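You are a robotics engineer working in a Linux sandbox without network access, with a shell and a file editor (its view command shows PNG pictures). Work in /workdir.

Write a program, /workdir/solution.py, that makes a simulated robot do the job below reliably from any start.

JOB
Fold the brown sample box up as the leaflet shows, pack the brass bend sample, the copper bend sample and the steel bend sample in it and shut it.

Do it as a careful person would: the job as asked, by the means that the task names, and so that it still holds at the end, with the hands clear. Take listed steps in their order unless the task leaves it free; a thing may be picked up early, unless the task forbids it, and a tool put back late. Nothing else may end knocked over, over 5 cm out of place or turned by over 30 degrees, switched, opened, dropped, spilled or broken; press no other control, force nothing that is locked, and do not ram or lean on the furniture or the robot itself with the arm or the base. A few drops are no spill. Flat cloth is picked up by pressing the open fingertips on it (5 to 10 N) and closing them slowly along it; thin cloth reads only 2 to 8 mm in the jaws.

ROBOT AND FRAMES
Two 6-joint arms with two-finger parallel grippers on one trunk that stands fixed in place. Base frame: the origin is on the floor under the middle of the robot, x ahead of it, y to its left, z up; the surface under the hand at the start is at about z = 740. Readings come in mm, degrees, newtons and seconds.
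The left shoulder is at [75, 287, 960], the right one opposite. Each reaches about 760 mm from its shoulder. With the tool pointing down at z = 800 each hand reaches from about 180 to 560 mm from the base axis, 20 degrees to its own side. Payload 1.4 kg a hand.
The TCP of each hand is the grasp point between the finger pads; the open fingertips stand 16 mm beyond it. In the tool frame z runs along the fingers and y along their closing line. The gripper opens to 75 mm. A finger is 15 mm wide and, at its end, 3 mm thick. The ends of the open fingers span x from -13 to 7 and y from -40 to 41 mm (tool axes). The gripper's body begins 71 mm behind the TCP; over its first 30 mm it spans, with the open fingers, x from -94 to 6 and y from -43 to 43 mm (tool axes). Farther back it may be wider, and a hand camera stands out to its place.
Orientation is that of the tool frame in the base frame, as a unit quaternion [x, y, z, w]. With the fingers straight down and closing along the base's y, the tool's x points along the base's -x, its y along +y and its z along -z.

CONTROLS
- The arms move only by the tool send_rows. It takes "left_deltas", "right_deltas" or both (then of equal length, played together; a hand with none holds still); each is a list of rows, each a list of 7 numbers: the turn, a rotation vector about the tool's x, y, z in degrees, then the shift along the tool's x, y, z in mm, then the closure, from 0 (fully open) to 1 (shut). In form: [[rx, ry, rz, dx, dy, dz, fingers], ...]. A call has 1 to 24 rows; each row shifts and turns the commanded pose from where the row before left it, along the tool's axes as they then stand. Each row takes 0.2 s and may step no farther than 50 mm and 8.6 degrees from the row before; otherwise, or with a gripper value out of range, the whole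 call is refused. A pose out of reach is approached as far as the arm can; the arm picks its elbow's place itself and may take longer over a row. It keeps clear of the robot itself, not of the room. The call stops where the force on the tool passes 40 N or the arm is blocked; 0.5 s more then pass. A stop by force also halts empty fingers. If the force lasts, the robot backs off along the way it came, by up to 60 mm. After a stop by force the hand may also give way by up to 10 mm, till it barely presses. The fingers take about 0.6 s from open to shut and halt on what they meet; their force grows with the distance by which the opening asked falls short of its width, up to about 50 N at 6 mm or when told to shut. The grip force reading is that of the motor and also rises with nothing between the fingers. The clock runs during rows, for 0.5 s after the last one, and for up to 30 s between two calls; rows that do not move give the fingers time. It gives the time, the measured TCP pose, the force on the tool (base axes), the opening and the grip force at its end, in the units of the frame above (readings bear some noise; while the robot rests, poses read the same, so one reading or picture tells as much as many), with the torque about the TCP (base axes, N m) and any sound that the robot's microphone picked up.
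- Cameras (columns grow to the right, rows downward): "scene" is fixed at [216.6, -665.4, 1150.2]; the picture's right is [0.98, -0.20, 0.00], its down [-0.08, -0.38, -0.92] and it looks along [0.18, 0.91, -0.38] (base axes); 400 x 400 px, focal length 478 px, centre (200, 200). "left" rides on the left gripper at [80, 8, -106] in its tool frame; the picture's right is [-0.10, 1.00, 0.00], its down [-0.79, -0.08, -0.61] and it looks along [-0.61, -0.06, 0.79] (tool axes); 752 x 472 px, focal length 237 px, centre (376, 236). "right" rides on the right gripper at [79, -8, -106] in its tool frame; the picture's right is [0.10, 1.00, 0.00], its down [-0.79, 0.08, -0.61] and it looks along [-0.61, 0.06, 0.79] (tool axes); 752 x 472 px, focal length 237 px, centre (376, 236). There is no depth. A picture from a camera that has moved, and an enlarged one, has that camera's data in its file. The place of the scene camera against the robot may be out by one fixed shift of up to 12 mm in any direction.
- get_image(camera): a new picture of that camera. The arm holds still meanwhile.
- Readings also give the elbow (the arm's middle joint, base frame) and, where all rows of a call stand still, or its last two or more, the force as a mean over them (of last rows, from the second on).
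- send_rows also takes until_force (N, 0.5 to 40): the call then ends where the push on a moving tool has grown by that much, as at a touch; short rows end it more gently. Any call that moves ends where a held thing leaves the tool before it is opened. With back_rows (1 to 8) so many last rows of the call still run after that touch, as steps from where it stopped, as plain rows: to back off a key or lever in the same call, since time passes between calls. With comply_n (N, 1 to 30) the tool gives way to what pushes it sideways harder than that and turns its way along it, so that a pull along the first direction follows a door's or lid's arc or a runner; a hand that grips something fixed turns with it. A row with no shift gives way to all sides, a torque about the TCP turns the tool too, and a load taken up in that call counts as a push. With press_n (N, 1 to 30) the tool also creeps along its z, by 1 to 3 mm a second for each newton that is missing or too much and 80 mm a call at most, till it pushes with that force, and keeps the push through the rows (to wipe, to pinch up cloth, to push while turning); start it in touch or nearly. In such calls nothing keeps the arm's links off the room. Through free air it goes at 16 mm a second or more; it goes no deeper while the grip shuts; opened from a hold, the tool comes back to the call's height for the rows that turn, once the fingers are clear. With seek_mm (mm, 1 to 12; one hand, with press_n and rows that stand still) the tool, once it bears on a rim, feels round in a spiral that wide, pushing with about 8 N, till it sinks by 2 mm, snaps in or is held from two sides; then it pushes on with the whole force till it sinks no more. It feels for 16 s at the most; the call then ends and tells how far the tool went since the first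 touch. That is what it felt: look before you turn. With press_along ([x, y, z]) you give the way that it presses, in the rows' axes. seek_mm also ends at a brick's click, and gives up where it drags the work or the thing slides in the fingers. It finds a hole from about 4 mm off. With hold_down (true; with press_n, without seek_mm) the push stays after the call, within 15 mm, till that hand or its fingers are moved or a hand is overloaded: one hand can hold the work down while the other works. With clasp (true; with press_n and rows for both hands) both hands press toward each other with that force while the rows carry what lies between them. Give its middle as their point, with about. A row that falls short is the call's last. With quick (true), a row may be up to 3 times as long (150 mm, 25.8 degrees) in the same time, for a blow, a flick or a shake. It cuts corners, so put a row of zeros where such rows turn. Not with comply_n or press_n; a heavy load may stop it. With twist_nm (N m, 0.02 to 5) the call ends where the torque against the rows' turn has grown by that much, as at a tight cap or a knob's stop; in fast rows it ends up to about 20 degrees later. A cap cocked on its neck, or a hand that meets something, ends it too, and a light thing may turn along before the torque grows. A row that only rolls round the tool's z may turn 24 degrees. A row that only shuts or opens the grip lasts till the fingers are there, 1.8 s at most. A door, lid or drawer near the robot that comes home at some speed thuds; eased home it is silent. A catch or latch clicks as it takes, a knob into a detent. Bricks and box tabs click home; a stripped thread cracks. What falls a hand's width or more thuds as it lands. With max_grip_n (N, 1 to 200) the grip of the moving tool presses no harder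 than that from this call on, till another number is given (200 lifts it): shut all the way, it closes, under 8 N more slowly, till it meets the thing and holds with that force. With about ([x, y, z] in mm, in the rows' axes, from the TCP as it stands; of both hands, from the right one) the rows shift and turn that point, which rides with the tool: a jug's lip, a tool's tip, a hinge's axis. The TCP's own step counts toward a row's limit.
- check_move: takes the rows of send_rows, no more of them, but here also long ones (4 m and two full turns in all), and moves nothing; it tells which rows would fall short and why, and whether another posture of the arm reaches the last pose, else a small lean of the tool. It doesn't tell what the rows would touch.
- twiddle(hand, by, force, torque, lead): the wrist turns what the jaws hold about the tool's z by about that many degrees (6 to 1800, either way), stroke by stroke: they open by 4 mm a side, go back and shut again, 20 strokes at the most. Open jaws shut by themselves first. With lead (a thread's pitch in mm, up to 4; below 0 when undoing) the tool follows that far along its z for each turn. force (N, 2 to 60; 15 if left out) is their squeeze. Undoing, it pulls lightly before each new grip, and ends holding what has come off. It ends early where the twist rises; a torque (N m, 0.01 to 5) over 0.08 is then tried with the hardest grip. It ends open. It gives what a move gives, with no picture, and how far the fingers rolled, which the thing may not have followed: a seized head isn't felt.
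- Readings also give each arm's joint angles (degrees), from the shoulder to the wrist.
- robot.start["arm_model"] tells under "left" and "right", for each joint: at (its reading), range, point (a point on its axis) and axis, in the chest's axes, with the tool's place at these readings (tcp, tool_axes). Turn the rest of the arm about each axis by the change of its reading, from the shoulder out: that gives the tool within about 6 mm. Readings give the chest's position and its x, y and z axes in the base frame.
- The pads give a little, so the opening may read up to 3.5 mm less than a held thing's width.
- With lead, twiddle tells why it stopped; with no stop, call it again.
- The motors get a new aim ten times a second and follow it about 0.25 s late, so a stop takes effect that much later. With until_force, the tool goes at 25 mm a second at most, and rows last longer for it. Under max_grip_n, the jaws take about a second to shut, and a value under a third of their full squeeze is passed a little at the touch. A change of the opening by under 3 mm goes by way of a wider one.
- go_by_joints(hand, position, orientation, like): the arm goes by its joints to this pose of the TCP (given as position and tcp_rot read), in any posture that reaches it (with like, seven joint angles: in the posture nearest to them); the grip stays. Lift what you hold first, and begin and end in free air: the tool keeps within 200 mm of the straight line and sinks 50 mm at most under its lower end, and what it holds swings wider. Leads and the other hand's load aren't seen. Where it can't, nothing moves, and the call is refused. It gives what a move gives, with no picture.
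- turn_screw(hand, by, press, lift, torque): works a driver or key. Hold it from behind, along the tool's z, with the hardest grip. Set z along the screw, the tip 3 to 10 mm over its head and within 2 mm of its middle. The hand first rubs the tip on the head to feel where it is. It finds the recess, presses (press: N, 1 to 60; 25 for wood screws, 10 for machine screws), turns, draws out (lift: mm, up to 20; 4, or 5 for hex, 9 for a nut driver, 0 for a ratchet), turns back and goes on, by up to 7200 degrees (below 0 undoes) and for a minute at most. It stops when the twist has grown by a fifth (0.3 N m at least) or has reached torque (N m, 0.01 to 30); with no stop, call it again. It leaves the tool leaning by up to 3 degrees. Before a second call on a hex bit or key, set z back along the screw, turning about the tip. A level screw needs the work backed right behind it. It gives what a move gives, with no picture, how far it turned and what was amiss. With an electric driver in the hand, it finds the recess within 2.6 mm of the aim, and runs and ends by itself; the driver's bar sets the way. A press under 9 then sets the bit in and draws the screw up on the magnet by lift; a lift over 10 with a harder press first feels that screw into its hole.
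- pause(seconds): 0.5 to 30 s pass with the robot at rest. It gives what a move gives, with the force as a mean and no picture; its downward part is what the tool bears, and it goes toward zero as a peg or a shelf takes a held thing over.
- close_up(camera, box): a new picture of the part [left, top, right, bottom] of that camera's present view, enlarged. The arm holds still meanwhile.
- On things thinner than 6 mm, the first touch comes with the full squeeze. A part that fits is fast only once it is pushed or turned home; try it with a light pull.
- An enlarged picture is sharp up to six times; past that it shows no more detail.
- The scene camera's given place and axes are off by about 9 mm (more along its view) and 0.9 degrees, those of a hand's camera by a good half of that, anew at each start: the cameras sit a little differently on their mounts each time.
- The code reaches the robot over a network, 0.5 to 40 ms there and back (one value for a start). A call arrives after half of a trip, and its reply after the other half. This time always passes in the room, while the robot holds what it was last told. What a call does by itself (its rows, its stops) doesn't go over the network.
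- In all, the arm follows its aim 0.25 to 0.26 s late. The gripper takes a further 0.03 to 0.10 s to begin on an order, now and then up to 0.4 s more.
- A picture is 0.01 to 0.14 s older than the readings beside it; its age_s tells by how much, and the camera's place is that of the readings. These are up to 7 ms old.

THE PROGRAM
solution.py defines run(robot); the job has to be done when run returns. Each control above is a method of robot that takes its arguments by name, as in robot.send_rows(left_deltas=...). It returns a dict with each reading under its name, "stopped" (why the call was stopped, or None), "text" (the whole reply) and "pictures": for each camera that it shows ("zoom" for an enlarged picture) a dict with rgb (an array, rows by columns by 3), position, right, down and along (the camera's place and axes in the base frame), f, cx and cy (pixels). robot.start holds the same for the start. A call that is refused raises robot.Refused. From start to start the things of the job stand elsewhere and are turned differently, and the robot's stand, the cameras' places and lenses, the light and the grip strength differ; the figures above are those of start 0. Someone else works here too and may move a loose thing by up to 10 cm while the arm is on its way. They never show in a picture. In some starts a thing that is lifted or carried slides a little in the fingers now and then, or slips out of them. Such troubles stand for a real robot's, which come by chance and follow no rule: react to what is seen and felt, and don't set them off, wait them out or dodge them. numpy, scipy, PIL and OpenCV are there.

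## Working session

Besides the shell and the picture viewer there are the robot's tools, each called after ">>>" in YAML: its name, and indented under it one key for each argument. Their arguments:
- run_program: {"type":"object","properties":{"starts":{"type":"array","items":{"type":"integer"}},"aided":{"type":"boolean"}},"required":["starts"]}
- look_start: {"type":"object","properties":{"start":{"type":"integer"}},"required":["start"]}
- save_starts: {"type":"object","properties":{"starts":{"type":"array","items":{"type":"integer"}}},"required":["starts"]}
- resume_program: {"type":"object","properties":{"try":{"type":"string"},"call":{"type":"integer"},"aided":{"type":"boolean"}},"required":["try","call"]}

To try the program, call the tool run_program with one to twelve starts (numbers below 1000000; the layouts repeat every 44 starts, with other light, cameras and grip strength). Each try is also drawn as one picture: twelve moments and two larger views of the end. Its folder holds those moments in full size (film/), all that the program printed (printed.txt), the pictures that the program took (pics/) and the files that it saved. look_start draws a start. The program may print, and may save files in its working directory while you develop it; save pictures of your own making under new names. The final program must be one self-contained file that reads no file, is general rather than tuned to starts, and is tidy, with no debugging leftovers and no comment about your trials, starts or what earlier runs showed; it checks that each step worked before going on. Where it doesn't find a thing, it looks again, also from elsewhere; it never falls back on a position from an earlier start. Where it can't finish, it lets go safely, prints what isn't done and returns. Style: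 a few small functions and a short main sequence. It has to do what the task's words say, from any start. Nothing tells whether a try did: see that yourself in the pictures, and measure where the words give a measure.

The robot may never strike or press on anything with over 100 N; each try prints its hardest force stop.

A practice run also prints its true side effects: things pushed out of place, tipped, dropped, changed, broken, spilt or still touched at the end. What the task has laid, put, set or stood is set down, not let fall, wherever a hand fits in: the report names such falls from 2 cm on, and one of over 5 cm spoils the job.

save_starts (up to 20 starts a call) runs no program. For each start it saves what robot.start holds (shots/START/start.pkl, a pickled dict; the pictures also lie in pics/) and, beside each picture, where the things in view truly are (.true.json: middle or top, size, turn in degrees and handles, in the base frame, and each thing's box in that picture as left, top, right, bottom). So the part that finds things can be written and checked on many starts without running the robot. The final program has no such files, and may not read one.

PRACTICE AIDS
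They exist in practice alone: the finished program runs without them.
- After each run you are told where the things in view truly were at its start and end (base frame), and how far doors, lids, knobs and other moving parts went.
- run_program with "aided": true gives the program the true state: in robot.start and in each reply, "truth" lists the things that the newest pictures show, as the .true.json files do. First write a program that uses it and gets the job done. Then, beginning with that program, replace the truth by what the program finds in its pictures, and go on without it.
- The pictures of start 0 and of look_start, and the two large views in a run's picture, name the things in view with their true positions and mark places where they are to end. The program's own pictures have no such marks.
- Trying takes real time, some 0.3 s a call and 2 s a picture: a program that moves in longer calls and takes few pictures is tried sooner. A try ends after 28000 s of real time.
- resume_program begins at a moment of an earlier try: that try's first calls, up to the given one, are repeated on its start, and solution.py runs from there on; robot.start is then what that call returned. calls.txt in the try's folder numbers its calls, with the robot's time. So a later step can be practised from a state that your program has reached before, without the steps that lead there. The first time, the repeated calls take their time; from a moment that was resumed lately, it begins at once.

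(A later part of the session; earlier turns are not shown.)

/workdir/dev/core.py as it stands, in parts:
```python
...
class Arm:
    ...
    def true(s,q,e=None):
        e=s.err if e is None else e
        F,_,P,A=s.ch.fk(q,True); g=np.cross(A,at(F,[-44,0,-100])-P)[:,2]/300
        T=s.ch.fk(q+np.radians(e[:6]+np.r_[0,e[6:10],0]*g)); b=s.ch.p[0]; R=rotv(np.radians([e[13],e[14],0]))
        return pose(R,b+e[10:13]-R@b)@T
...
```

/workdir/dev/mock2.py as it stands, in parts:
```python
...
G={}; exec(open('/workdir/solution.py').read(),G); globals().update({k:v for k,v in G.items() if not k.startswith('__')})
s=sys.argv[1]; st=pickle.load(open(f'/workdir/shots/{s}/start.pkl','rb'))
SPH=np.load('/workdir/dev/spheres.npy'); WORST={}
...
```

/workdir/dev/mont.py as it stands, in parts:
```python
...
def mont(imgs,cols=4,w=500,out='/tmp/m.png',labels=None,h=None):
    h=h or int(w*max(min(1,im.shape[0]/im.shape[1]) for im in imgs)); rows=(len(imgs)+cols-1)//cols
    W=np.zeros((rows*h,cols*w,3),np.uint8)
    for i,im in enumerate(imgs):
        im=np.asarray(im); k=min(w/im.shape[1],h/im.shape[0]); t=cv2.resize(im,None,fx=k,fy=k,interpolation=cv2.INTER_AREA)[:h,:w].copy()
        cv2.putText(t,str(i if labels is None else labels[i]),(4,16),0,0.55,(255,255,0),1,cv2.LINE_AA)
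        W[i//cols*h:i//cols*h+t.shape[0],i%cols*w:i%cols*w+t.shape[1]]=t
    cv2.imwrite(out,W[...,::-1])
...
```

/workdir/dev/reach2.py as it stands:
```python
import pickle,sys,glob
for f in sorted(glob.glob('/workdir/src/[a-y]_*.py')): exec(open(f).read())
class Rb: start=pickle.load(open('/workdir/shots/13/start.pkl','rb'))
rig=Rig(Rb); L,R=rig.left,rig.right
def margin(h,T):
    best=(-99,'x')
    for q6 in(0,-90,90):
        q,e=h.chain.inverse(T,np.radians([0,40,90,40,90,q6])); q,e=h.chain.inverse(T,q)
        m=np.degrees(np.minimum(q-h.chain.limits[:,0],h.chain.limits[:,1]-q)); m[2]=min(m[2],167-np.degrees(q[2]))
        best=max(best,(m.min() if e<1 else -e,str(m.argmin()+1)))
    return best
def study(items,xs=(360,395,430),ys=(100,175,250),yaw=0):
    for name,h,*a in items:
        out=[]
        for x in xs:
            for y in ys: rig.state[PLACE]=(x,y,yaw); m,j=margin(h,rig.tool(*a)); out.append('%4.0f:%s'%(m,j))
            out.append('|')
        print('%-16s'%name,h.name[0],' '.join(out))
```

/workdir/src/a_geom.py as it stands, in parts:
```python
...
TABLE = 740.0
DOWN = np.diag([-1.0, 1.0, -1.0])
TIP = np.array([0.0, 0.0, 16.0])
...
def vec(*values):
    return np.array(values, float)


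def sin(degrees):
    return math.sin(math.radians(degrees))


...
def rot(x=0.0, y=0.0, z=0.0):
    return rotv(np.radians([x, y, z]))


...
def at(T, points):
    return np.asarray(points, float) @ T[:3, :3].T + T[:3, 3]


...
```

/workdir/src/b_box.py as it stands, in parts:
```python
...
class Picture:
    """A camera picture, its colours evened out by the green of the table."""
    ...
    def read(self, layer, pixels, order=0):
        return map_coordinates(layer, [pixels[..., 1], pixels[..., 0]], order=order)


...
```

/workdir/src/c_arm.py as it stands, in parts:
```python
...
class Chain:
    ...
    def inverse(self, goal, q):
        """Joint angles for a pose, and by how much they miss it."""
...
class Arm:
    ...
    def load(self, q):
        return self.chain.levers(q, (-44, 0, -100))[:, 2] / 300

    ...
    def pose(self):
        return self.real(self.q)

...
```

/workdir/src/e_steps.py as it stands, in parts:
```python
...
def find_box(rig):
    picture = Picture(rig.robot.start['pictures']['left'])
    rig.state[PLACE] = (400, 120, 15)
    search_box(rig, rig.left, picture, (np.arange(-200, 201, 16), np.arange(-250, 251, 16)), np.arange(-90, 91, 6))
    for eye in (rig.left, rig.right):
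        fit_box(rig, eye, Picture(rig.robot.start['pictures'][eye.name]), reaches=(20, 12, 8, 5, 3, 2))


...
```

View /tmp/m.png

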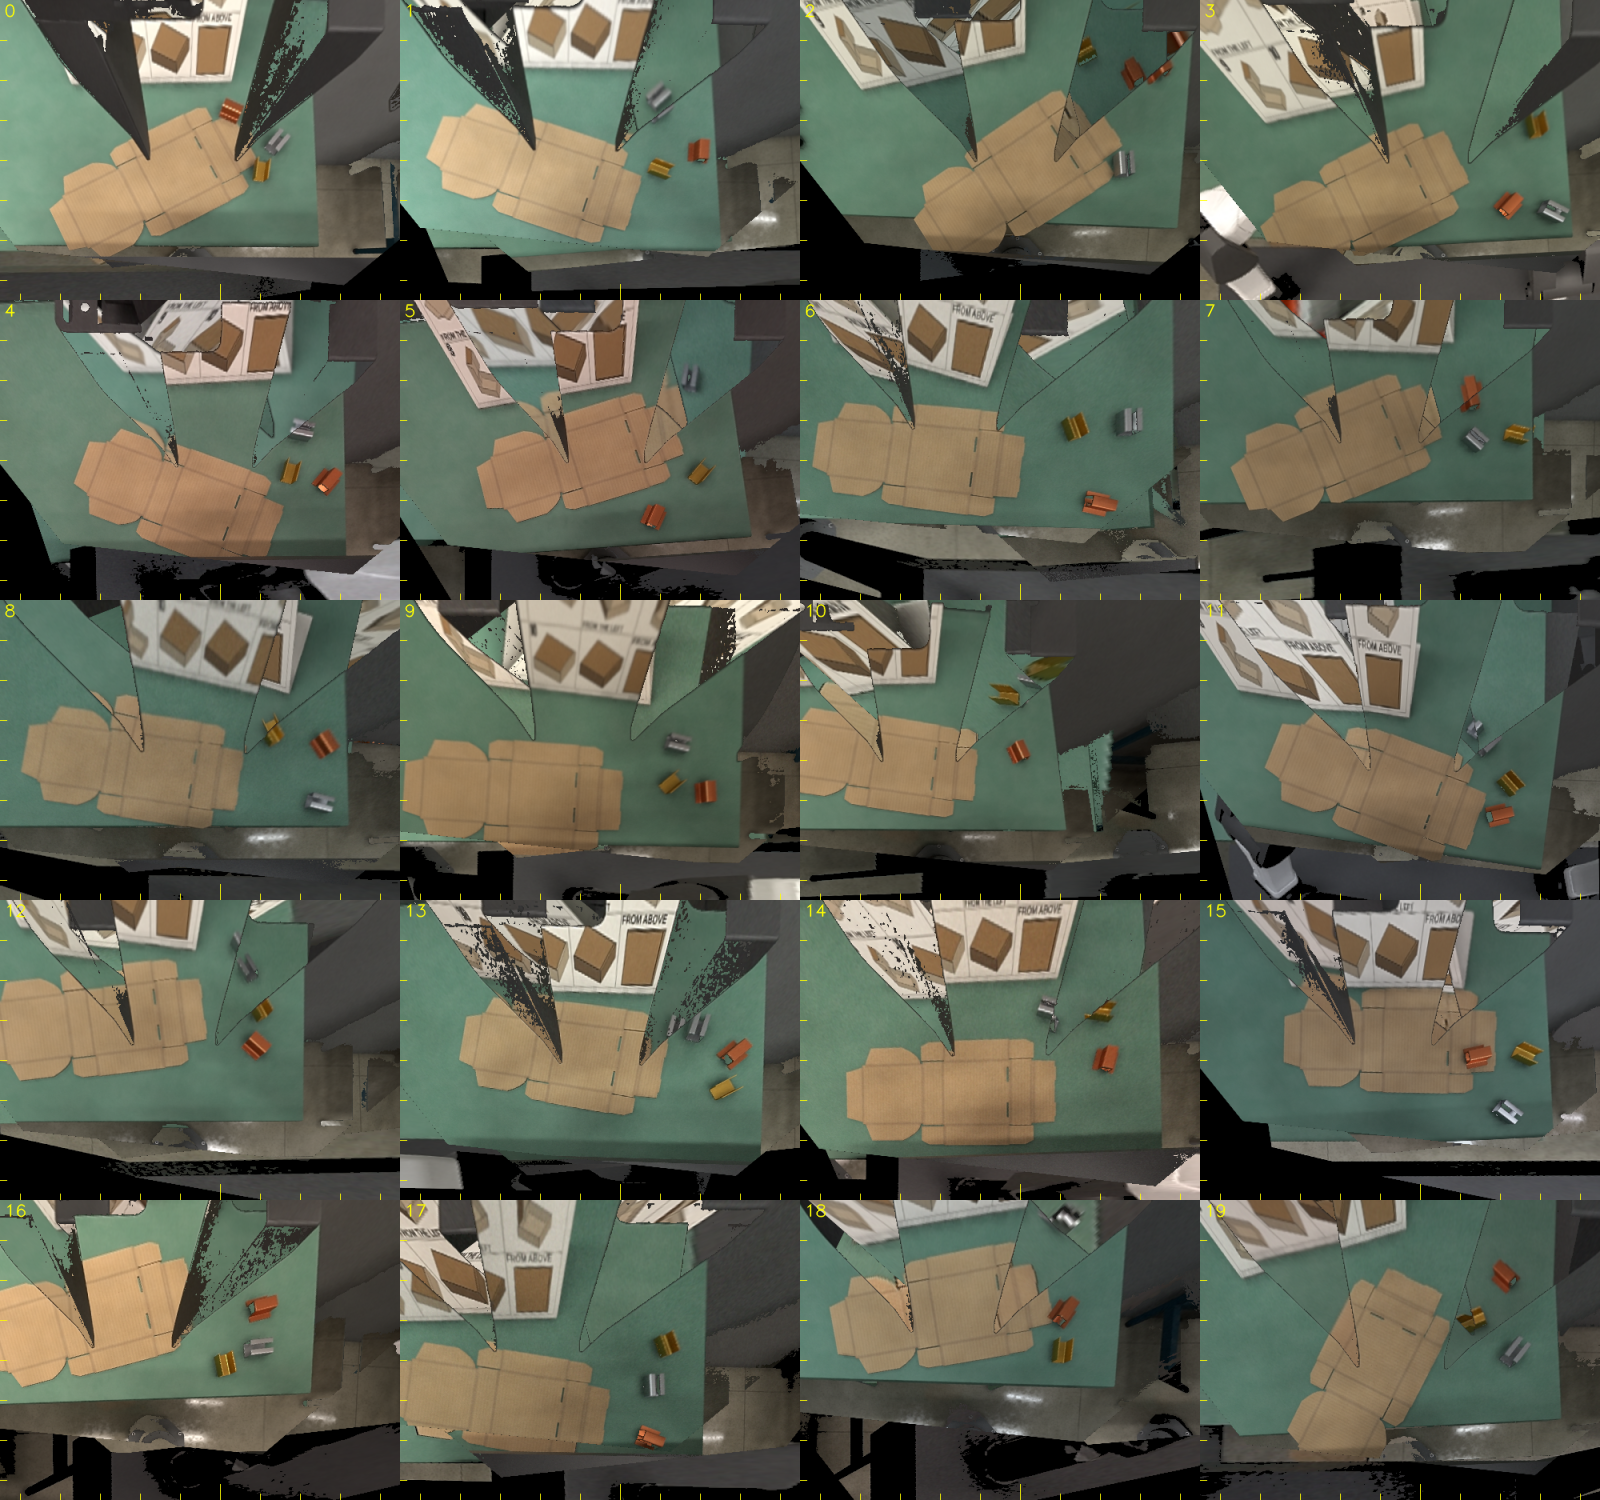

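```bash
cd /workdir && for s in 1 7 8 14 19; do echo "== $s"; grep -v -E "side|wing|tuck|look" runs/041_start$s/printed.txt | head -8; done; sed -n '/^def job/,$p' runs/041_start19/solution.py | head -20; sed -n '/^def drag/,/^def /p' runs/041_start19/solution.py | head -20
```

```text
== 1
drag [367. 141. -18.] [370. 121. -14.] [369. 121. -14.] [369. 120. -14.]
CKPT placed 78
TROUBLE 70.0 left hand would fall short: row 5 (row 5: the arm would meet the robot's body; short by 6.0 mm and 1.0 degrees; no clear posture reaches the last pose from here; it does with the tool turned by [4.0,  ['line 824, in job', 'line 721, in pinch', 'line 512, in land']
== 7
drag [448. 139.  22.] [395. 116.  14.] [393. 115.  13.] [393. 114.  13.]
CKPT placed 80
TROUBLE 341.6 left hand would fall short: row 2, 3, 4, 5 (row 2: the arm would meet the robot's body; short by 8.0 mm and 2.0 degrees; no clear posture reaches the last pose from here; it does with the tool turned  ['line 824, in job', 'line 721, in pinch', 'line 512, in land']
== 8
drag [380. 145.  -9.] [386. 119.  -7.] [382. 116.  -6.] [381. 116.  -6.]
CKPT placed 84
!! 216.9 [('stopped', 'stopped in row 2 (left hand): the force on the tool passed its limit at 40 N (the readings are from after the stop); the commanded pose is now the measured one'), ('stopped in row 2 (left hand)', 'the force on the tool passed its limit at 40 N (the readings are from after the stop); the commanded pose is now the measured one')]
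TROUBLE 216.9 stopped: stopped in row 2 (left hand): the force on the tool passed its limit at 40 N (the readings are from after the stop); the commanded pose is now the measured one ['line 824, in job', 'line 729, in pinch', 'line 481, in play']
== 14
drag [312. 130.  -1.] [351. 115.   2.]
CKPT placed 36
TROUBLE 38.2 left hand would fall short: row 3, 4, 5 (row 3: the arm would meet the robot's body; short by 6.0 mm and 1.0 degrees; no clear posture reaches the last pose from here; it does with the tool turned by  ['line 824, in job', 'line 721, in pinch', 'line 512, in land']
== 19
drag [417. 113.  60.] [393. 107.  55.] [396. 105.  54.] [377. 127.  47.]
CKPT placed 92
def job(rig):
    L = rig.left
    find_box(rig); park(rig, rig.right); calibrate(rig, L, LEFT_VIEWS)
    target = vec(np.clip(rig.state[60], 355, 390), 115, 0); out = [rig.state[PLACE].round()]
    for _ in range(3):
        d = abs(rig.state[PLACE] - target)
        if max(d[:2]) < 15 and d[2] < 6: break
        drag(rig, L, target); out.append(rig.state[PLACE].round())
    print('drag', *out); ckpt(rig, 'placed')
    for name, n in (('near side', 6), ('far side', 6), ('far wing', 2), ('near wing', 2), ('tuck', 2)):
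        for _ in range(n):
            pinch(rig, L, name, 26 if name == 'near side' else 30)
            if rig.angle(name) > 70: break
def run(robot): guarded(begin(robot), job)
def drag(rig, arm, target):
    """Slides the blank under two pressed fingertips."""
    grip = arm.leaned(rig.tool((0, 0, CARD), -60))
    rig.go(arm, raised(grip, 35))
    rig.land(arm, grip, (0, 0, -12))
    way = rig.box[:2, :2].T @ (target - rig.state[PLACE])[:2]
    rig.press(arm, np.r_[6 * way / max(np.linalg.norm(way), 20), -12])
    rig.go(arm, box_frame(target) @ inv(rig.box) @ grip, mm=6, degrees=2, hold=2)
    rig.state[PLACE] = target
    rig.loosen(20, 8)
    rig.lift(arm, 30)
    look(rig, arm, arm.leaned(rig.tool((-10, 60, 110), -60)))


# flap: its width, and the tool's yaw for pinching it
FLAPS = {'near side': (51.4, -90), 'far side': (51.4, -90), 'near wing': (43.4, -90), 'far wing': (43.4, -90),
         'tuck': (41.6, 0), 'inner wall': (48.5, 0)}
PRESS = 22.0
```

```bash
cd /workdir
python3 - <<'E'
import json,glob,cv2,numpy as np,sys
sys.path.insert(0,'dev'); from mont import mont
ims=[];lab=[]
for n in('brass','copper','steel'):
    C=[]
    for s in range(20):
        for f in glob.glob(f'shots/{s}/pics/*.true.json'):
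            for t in json.load(open(f))['things']:
                if t['name']==n+' bend sample' and 'box' in t: b=t['box']; C.append(((b[2]-b[0])*(b[3]-b[1]),s,f,b,t['yaw']))
    C.sort(reverse=True)
    for a,s,f,b,y in C[:12:2]:
        im=cv2.imread(f.replace('.true.json','.png'))[...,::-1]; c=np.array([b[0]+b[2],b[1]+b[3]])/2; k=max(b[2]-b[0],b[3]-b[1])*.65
        ims.append(cv2.resize(cv2.getRectSubPix(np.ascontiguousarray(im),(int(2*k),int(2*k)),tuple(map(float,c))),(250,250),interpolation=cv2.INTER_CUBIC)); lab.append('%d %s y%d'%(s,f.split('_')[-1][:5],y))
mont(ims,cols=6,w=250,labels=lab)
E
```

```text
(no output)
```

View /tmp/m.png

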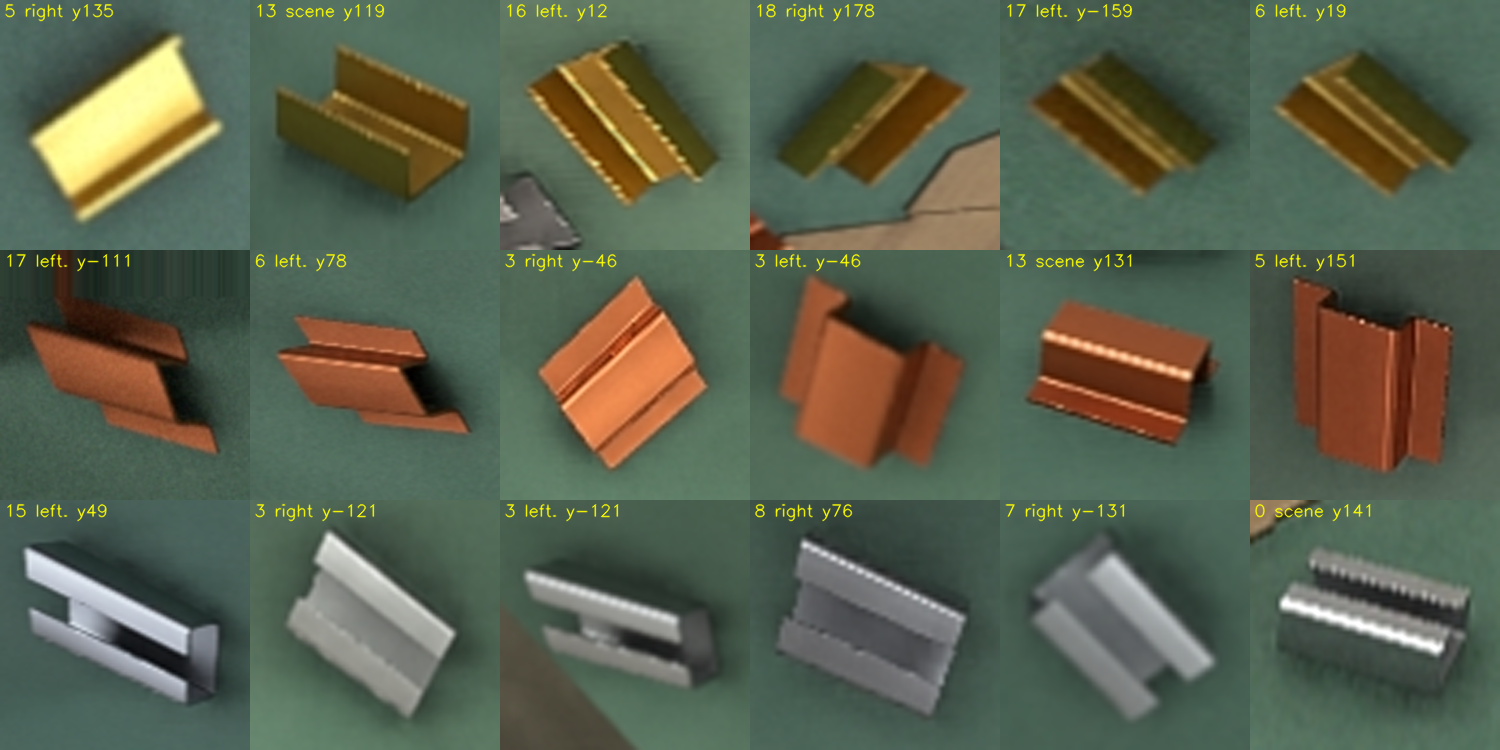

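```bash
cd /workdir && python3 - <<'E'
import json,glob
S=set()
for f in glob.glob('shots/*/pics/*.true.json'):
    for t in json.load(open(f))['things']:
        if 'bend' in t['name'] or t['name']=='brown sample box': S.add((t['name'],tuple(t['size'])))
print(S)
exec(open('dev/reach2.py').read())
print(np.degrees(R.chain.limits).round().T, R.chain.points.round())
print(np.load('dev/spheres.npy').round())
LOW=np.array([(91,-8+a,z) for a in(-11,11) for z in(-95,-117)]+[(x,y,z) for x in(6,-94) for y in(-43,43) for z in(-71,-101)]+[(-48,y,-30) for y in(-40,40)]+[(-74,y,-44) for y in(-40,40)]+[(-98,y,-48) for y in (-40,40)],float)
for ax in range(-90,90,15):
    best=None
    for d in range(540,760,10):
        found=None
        for roll in(0,10,-10,20,-20,30,-30,40,-40):
          for pitch in(0,-15,-30,-42,-48,15,28):
            for flip in(0,180):
                Rm=rot(z=ax+flip)@DOWN@rot(x=roll)@rot(y=pitch); T=pose(Rm,vec(60+d,-300,TABLE+5+15*abs(sin(roll)))-Rm@TIP)
                if at(T,LOW)[:,2].min()<TABLE+12: continue
                w=at(T,(-44,0,-175)); 
                if np.hypot(w[0]-60,w[1]+300)>600: continue
                q,e=R.chain.inverse(T,np.radians([0,40,90,40,90,np.clip((ax+flip+180)%360-180,-100,100)])); q,e=R.chain.inverse(T,q)
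                m=np.degrees(np.minimum(q-R.chain.limits[:,0],R.chain.limits[:,1]-q)); m[2]=min(m[2],170-np.degrees(q[2]))
                if e<1 and m.min()>4: found=(roll,pitch,flip); break
            if found: break
          if found: break
        if not found: break
        if best is None or abs(found[0])!=abs(best[-1][1][0]): best=(best or [])+[[d,found]]
        else: best[-1]=[d,found]
    print(ax,best)
E
```

```text
{('copper bend sample', (50.0, 50.0, 19.0)), ('brass bend sample', (50.0, 32.0, 19.0)), ('steel bend sample', (50.0, 36.0, 19.0)), ('brown sample box', (158.0, 168.0, 3.0))}
[[-148.  -88.    2.  -88.    2. -118.]
 [ 173.  118.  175.   88.  178.  118.]] [[  60. -300.  919.]
 [  78. -292.  960.]
 [  96. -284. 1223.]
 [ 325. -182. 1246.]
 [ 362. -166. 1172.]
 [ 326. -181. 1137.]]
[[   1.    3.    5.    7.]
 [ -13.    5.  -26.   13.]
 [ -50.   -2.  -46.    5.]
 [  -9.   32.  -80.   24.]
 [ -25.  -60. -107.   13.]
 [ -87.   63.  -80.   12.]
 [ -83.  -47.  -82.   11.]
 [ -43.    4. -109.   19.]
 [ -57.  -22. -148.   18.]
 [ -55.  -15. -201.   56.]
 [ -36.  -12. -238.   60.]
 [  66.    5.  -98.   12.]
 [  16.    3. -135.   25.]
 [-106.    6. -127.   15.]]
-90 [[580, (-10, -15, 0)], [620, (-20, 0, 0)], [660, (-30, 0, 0)], [700, (-40, 0, 0)]]
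-75 [[560, (0, -42, 0)], [600, (-10, -42, 0)], [640, (-20, -30, 0)], [680, (-30, -30, 0)], [710, (-40, -30, 0)]]
-60 [[600, (0, -42, 0)], [630, (-10, -42, 0)], [670, (-20, -42, 0)], [700, (-30, -42, 0)], [730, (-40, -42, 0)]]
-45 [[630, (0, -42, 0)], [660, (-10, -42, 0)], [690, (-20, -42, 0)], [710, (-30, -42, 0)], [730, (-40, -42, 0)]]
-30 [[650, (0, -42, 0)], [670, (-10, -42, 0)], [690, (-20, -42, 0)], [710, (-30, -42, 0)], [720, (-40, -42, 0)]]
-15 [[670, (0, -42, 0)], [680, (10, -48, 0)], [690, (-20, -42, 0)], [700, (-40, -42, 0)]]
0 [[670, (0, -42, 0)], [690, (10, -48, 0)]]
15 [[670, (0, -42, 0)], [700, (10, -48, 0)], [710, (20, -48, 0)], [720, (40, -48, 0)]]
30 [[650, (0, -42, 0)], [690, (10, -48, 0)], [710, (20, -48, 0)], [720, (30, -48, 0)], [730, (40, -48, 0)]]
45 [[630, (0, -42, 0)], [670, (10, -48, 0)], [700, (20, -48, 0)], [720, (30, -48, 0)], [740, (40, -48, 0)]]
60 [[600, (0, -42, 0)], [640, (10, -48, 0)], [670, (20, -42, 0)], [700, (30, -42, 0)], [730, (40, -42, 0)]]
75 [[560, (0, -42, 0)], [600, (10, -42, 0)], [640, (20, -30, 0)], [680, (30, -30, 0)], [710, (40, -30, 0)]]
```

```bash
cd /workdir && cat > dev/t_col.py <<'E'
import pickle,sys,glob,json
for f in sorted(glob.glob('/workdir/src/[a-y]_*.py')): exec(open(f).read())
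SEC={'brass':[(-16,19),(-16,0),(16,0),(16,19)],'copper':[(-25,1),(-12,1),(-12,19),(12,19),(12,1),(25,1)],'steel':[(-7,19),(-18,19),(-18,0),(18,0),(18,19),(7,19)]}
H={k:np.zeros((300,400),np.float32) for k in list(SEC)+['rest']}
for s in range(20):
    class Rb: start=pickle.load(open(f'/workdir/shots/{s}/start.pkl','rb'))
    for cam in('left','right'):
        P=Picture(Rb.start['pictures'][cam]); T={t['name']:t for t in json.load(open(glob.glob(f'/workdir/shots/{s}/pics/*{cam}.true.json')[0]))['things']}
        for n in SEC:
            t=T.get(n+' bend sample')
            if not t: continue
            b=np.array(t['box']).astype(int); c=P.rgb[max(b[1],0):b[3],max(b[0],0):b[2]].reshape(-1,3); c=c[c.max(1)>45]
            if len(c)<600: continue
            np.add.at(H[n],(np.clip(c[:,2]/c[:,1]*200,0,299).astype(int),np.clip((c[:,0]/c[:,1]-.5)*160,0,399).astype(int)),1)
        c=P.rgb[:200:2,::2].reshape(-1,3); c=c[c.max(1)>45]; np.add.at(H['rest'],(np.clip(c[:,2]/c[:,1]*200,0,299).astype(int),np.clip((c[:,0]/c[:,1]-.5)*160,0,399).astype(int)),.02)
ims=[]
for k,h in H.items():
    im=cv2.applyColorMap(np.clip(np.log1p(cv2.GaussianBlur(h,(0,0),1.2)*4)*55,0,255).astype(np.uint8),cv2.COLORMAP_INFERNO)
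    for r in np.arange(.5,3,.25): cv2.line(im,(int((r-.5)*160),0),(int((r-.5)*160),299),(90,90,90)); cv2.putText(im,'%.2g'%r,(int((r-.5)*160),295),0,.35,(255,255,255))
    for r in np.arange(0,1.5,.25): cv2.line(im,(0,int(r*200)),(399,int(r*200)),(90,90,90)); cv2.putText(im,'%.2f'%r,(365,int(r*200)+10),0,.35,(255,255,255))
    ims.append(im)
cv2.imwrite('/tmp/m.png',np.hstack(ims))
E
python3 dev/t_col.py
```

```text
Traceback (most recent call last):
  File "/workdir/dev/t_col.py", line 12, in <module>
    b=np.array(t['box']).astype(int); c=P.rgb[max(b[1],0):b[3],max(b[0],0):b[2]].reshape(-1,3); c=c[c.max(1)>45]
               ~^^^^^^^
KeyError: 'box'
```

View /tmp/m.png

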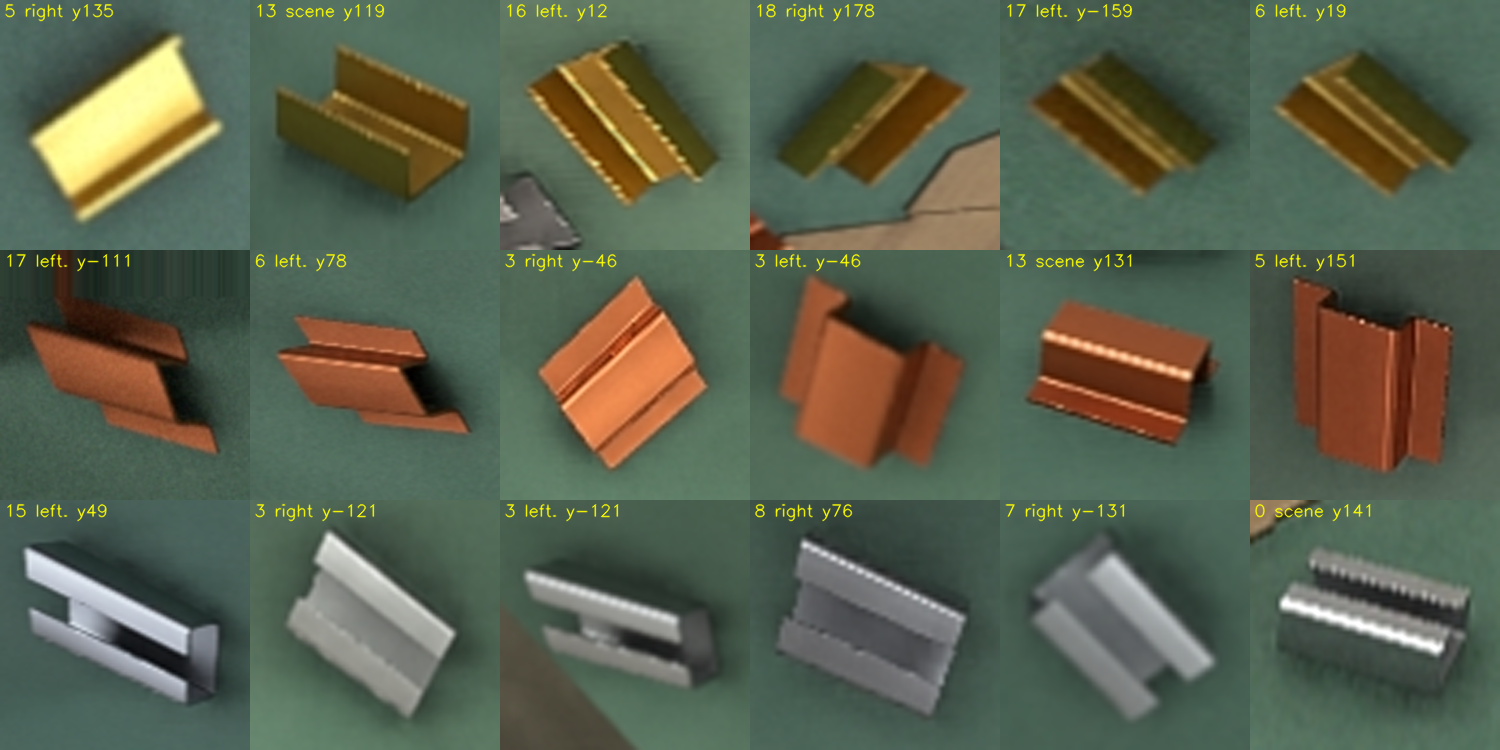

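```bash
cd /workdir; ls; wc -l src/*.py dev/*.py; cat dev/mk2
```

```text
__pycache__
dev
pics
runs
shots
solution.py
src
start0
    83 src/a_geom.py
   176 src/b_box.py
   137 src/c_arm.py
   252 src/d_rig.py
   457 src/e_steps.py
    22 dev/armfit.py
    13 dev/bodyfit.py
    19 dev/calprep.py
   196 dev/core.py
    17 dev/e1.py
    15 dev/e10.py
    20 dev/e11.py
    21 dev/e12.py
    29 dev/e13.py
    34 dev/e14.py
    30 dev/e2.py
    19 dev/e3.py
    17 dev/e4.py
    20 dev/e5.py
    17 dev/e6.py
    16 dev/e7.py
    13 dev/e8.py
    17 dev/e9.py
    72 dev/hooks.py
    40 dev/kin.py
    10 dev/lg.py
    10 dev/lg2.py
    37 dev/lib0.py
    20 dev/mock.py
    46 dev/mock2.py
    17 dev/mont.py
    33 dev/pm.py
    21 dev/reach.py
    18 dev/reach2.py
    22 dev/t_col.py
    20 dev/t_fit.py
    18 dev/top.py
    51 dev/vis0.py
    13 dev/vis1.py
    15 dev/x1.py
    25 dev/x2.py
    39 dev/x3.py
    10 dev/x4.py
    12 dev/x5.py
    14 dev/x6.py
    30 dev/x7.py
    13 dev/x8.py
     5 dev/x9.py
  2251 total
cd /workdir; cat src/[a-y]_*.py dev/hooks.py dev/$1.py > solution.py; python3 -m py_compile solution.py; [ -n "$2" ] && python3 dev/mock2.py $2 | cut -c1-200 | head -${3:-15}
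```

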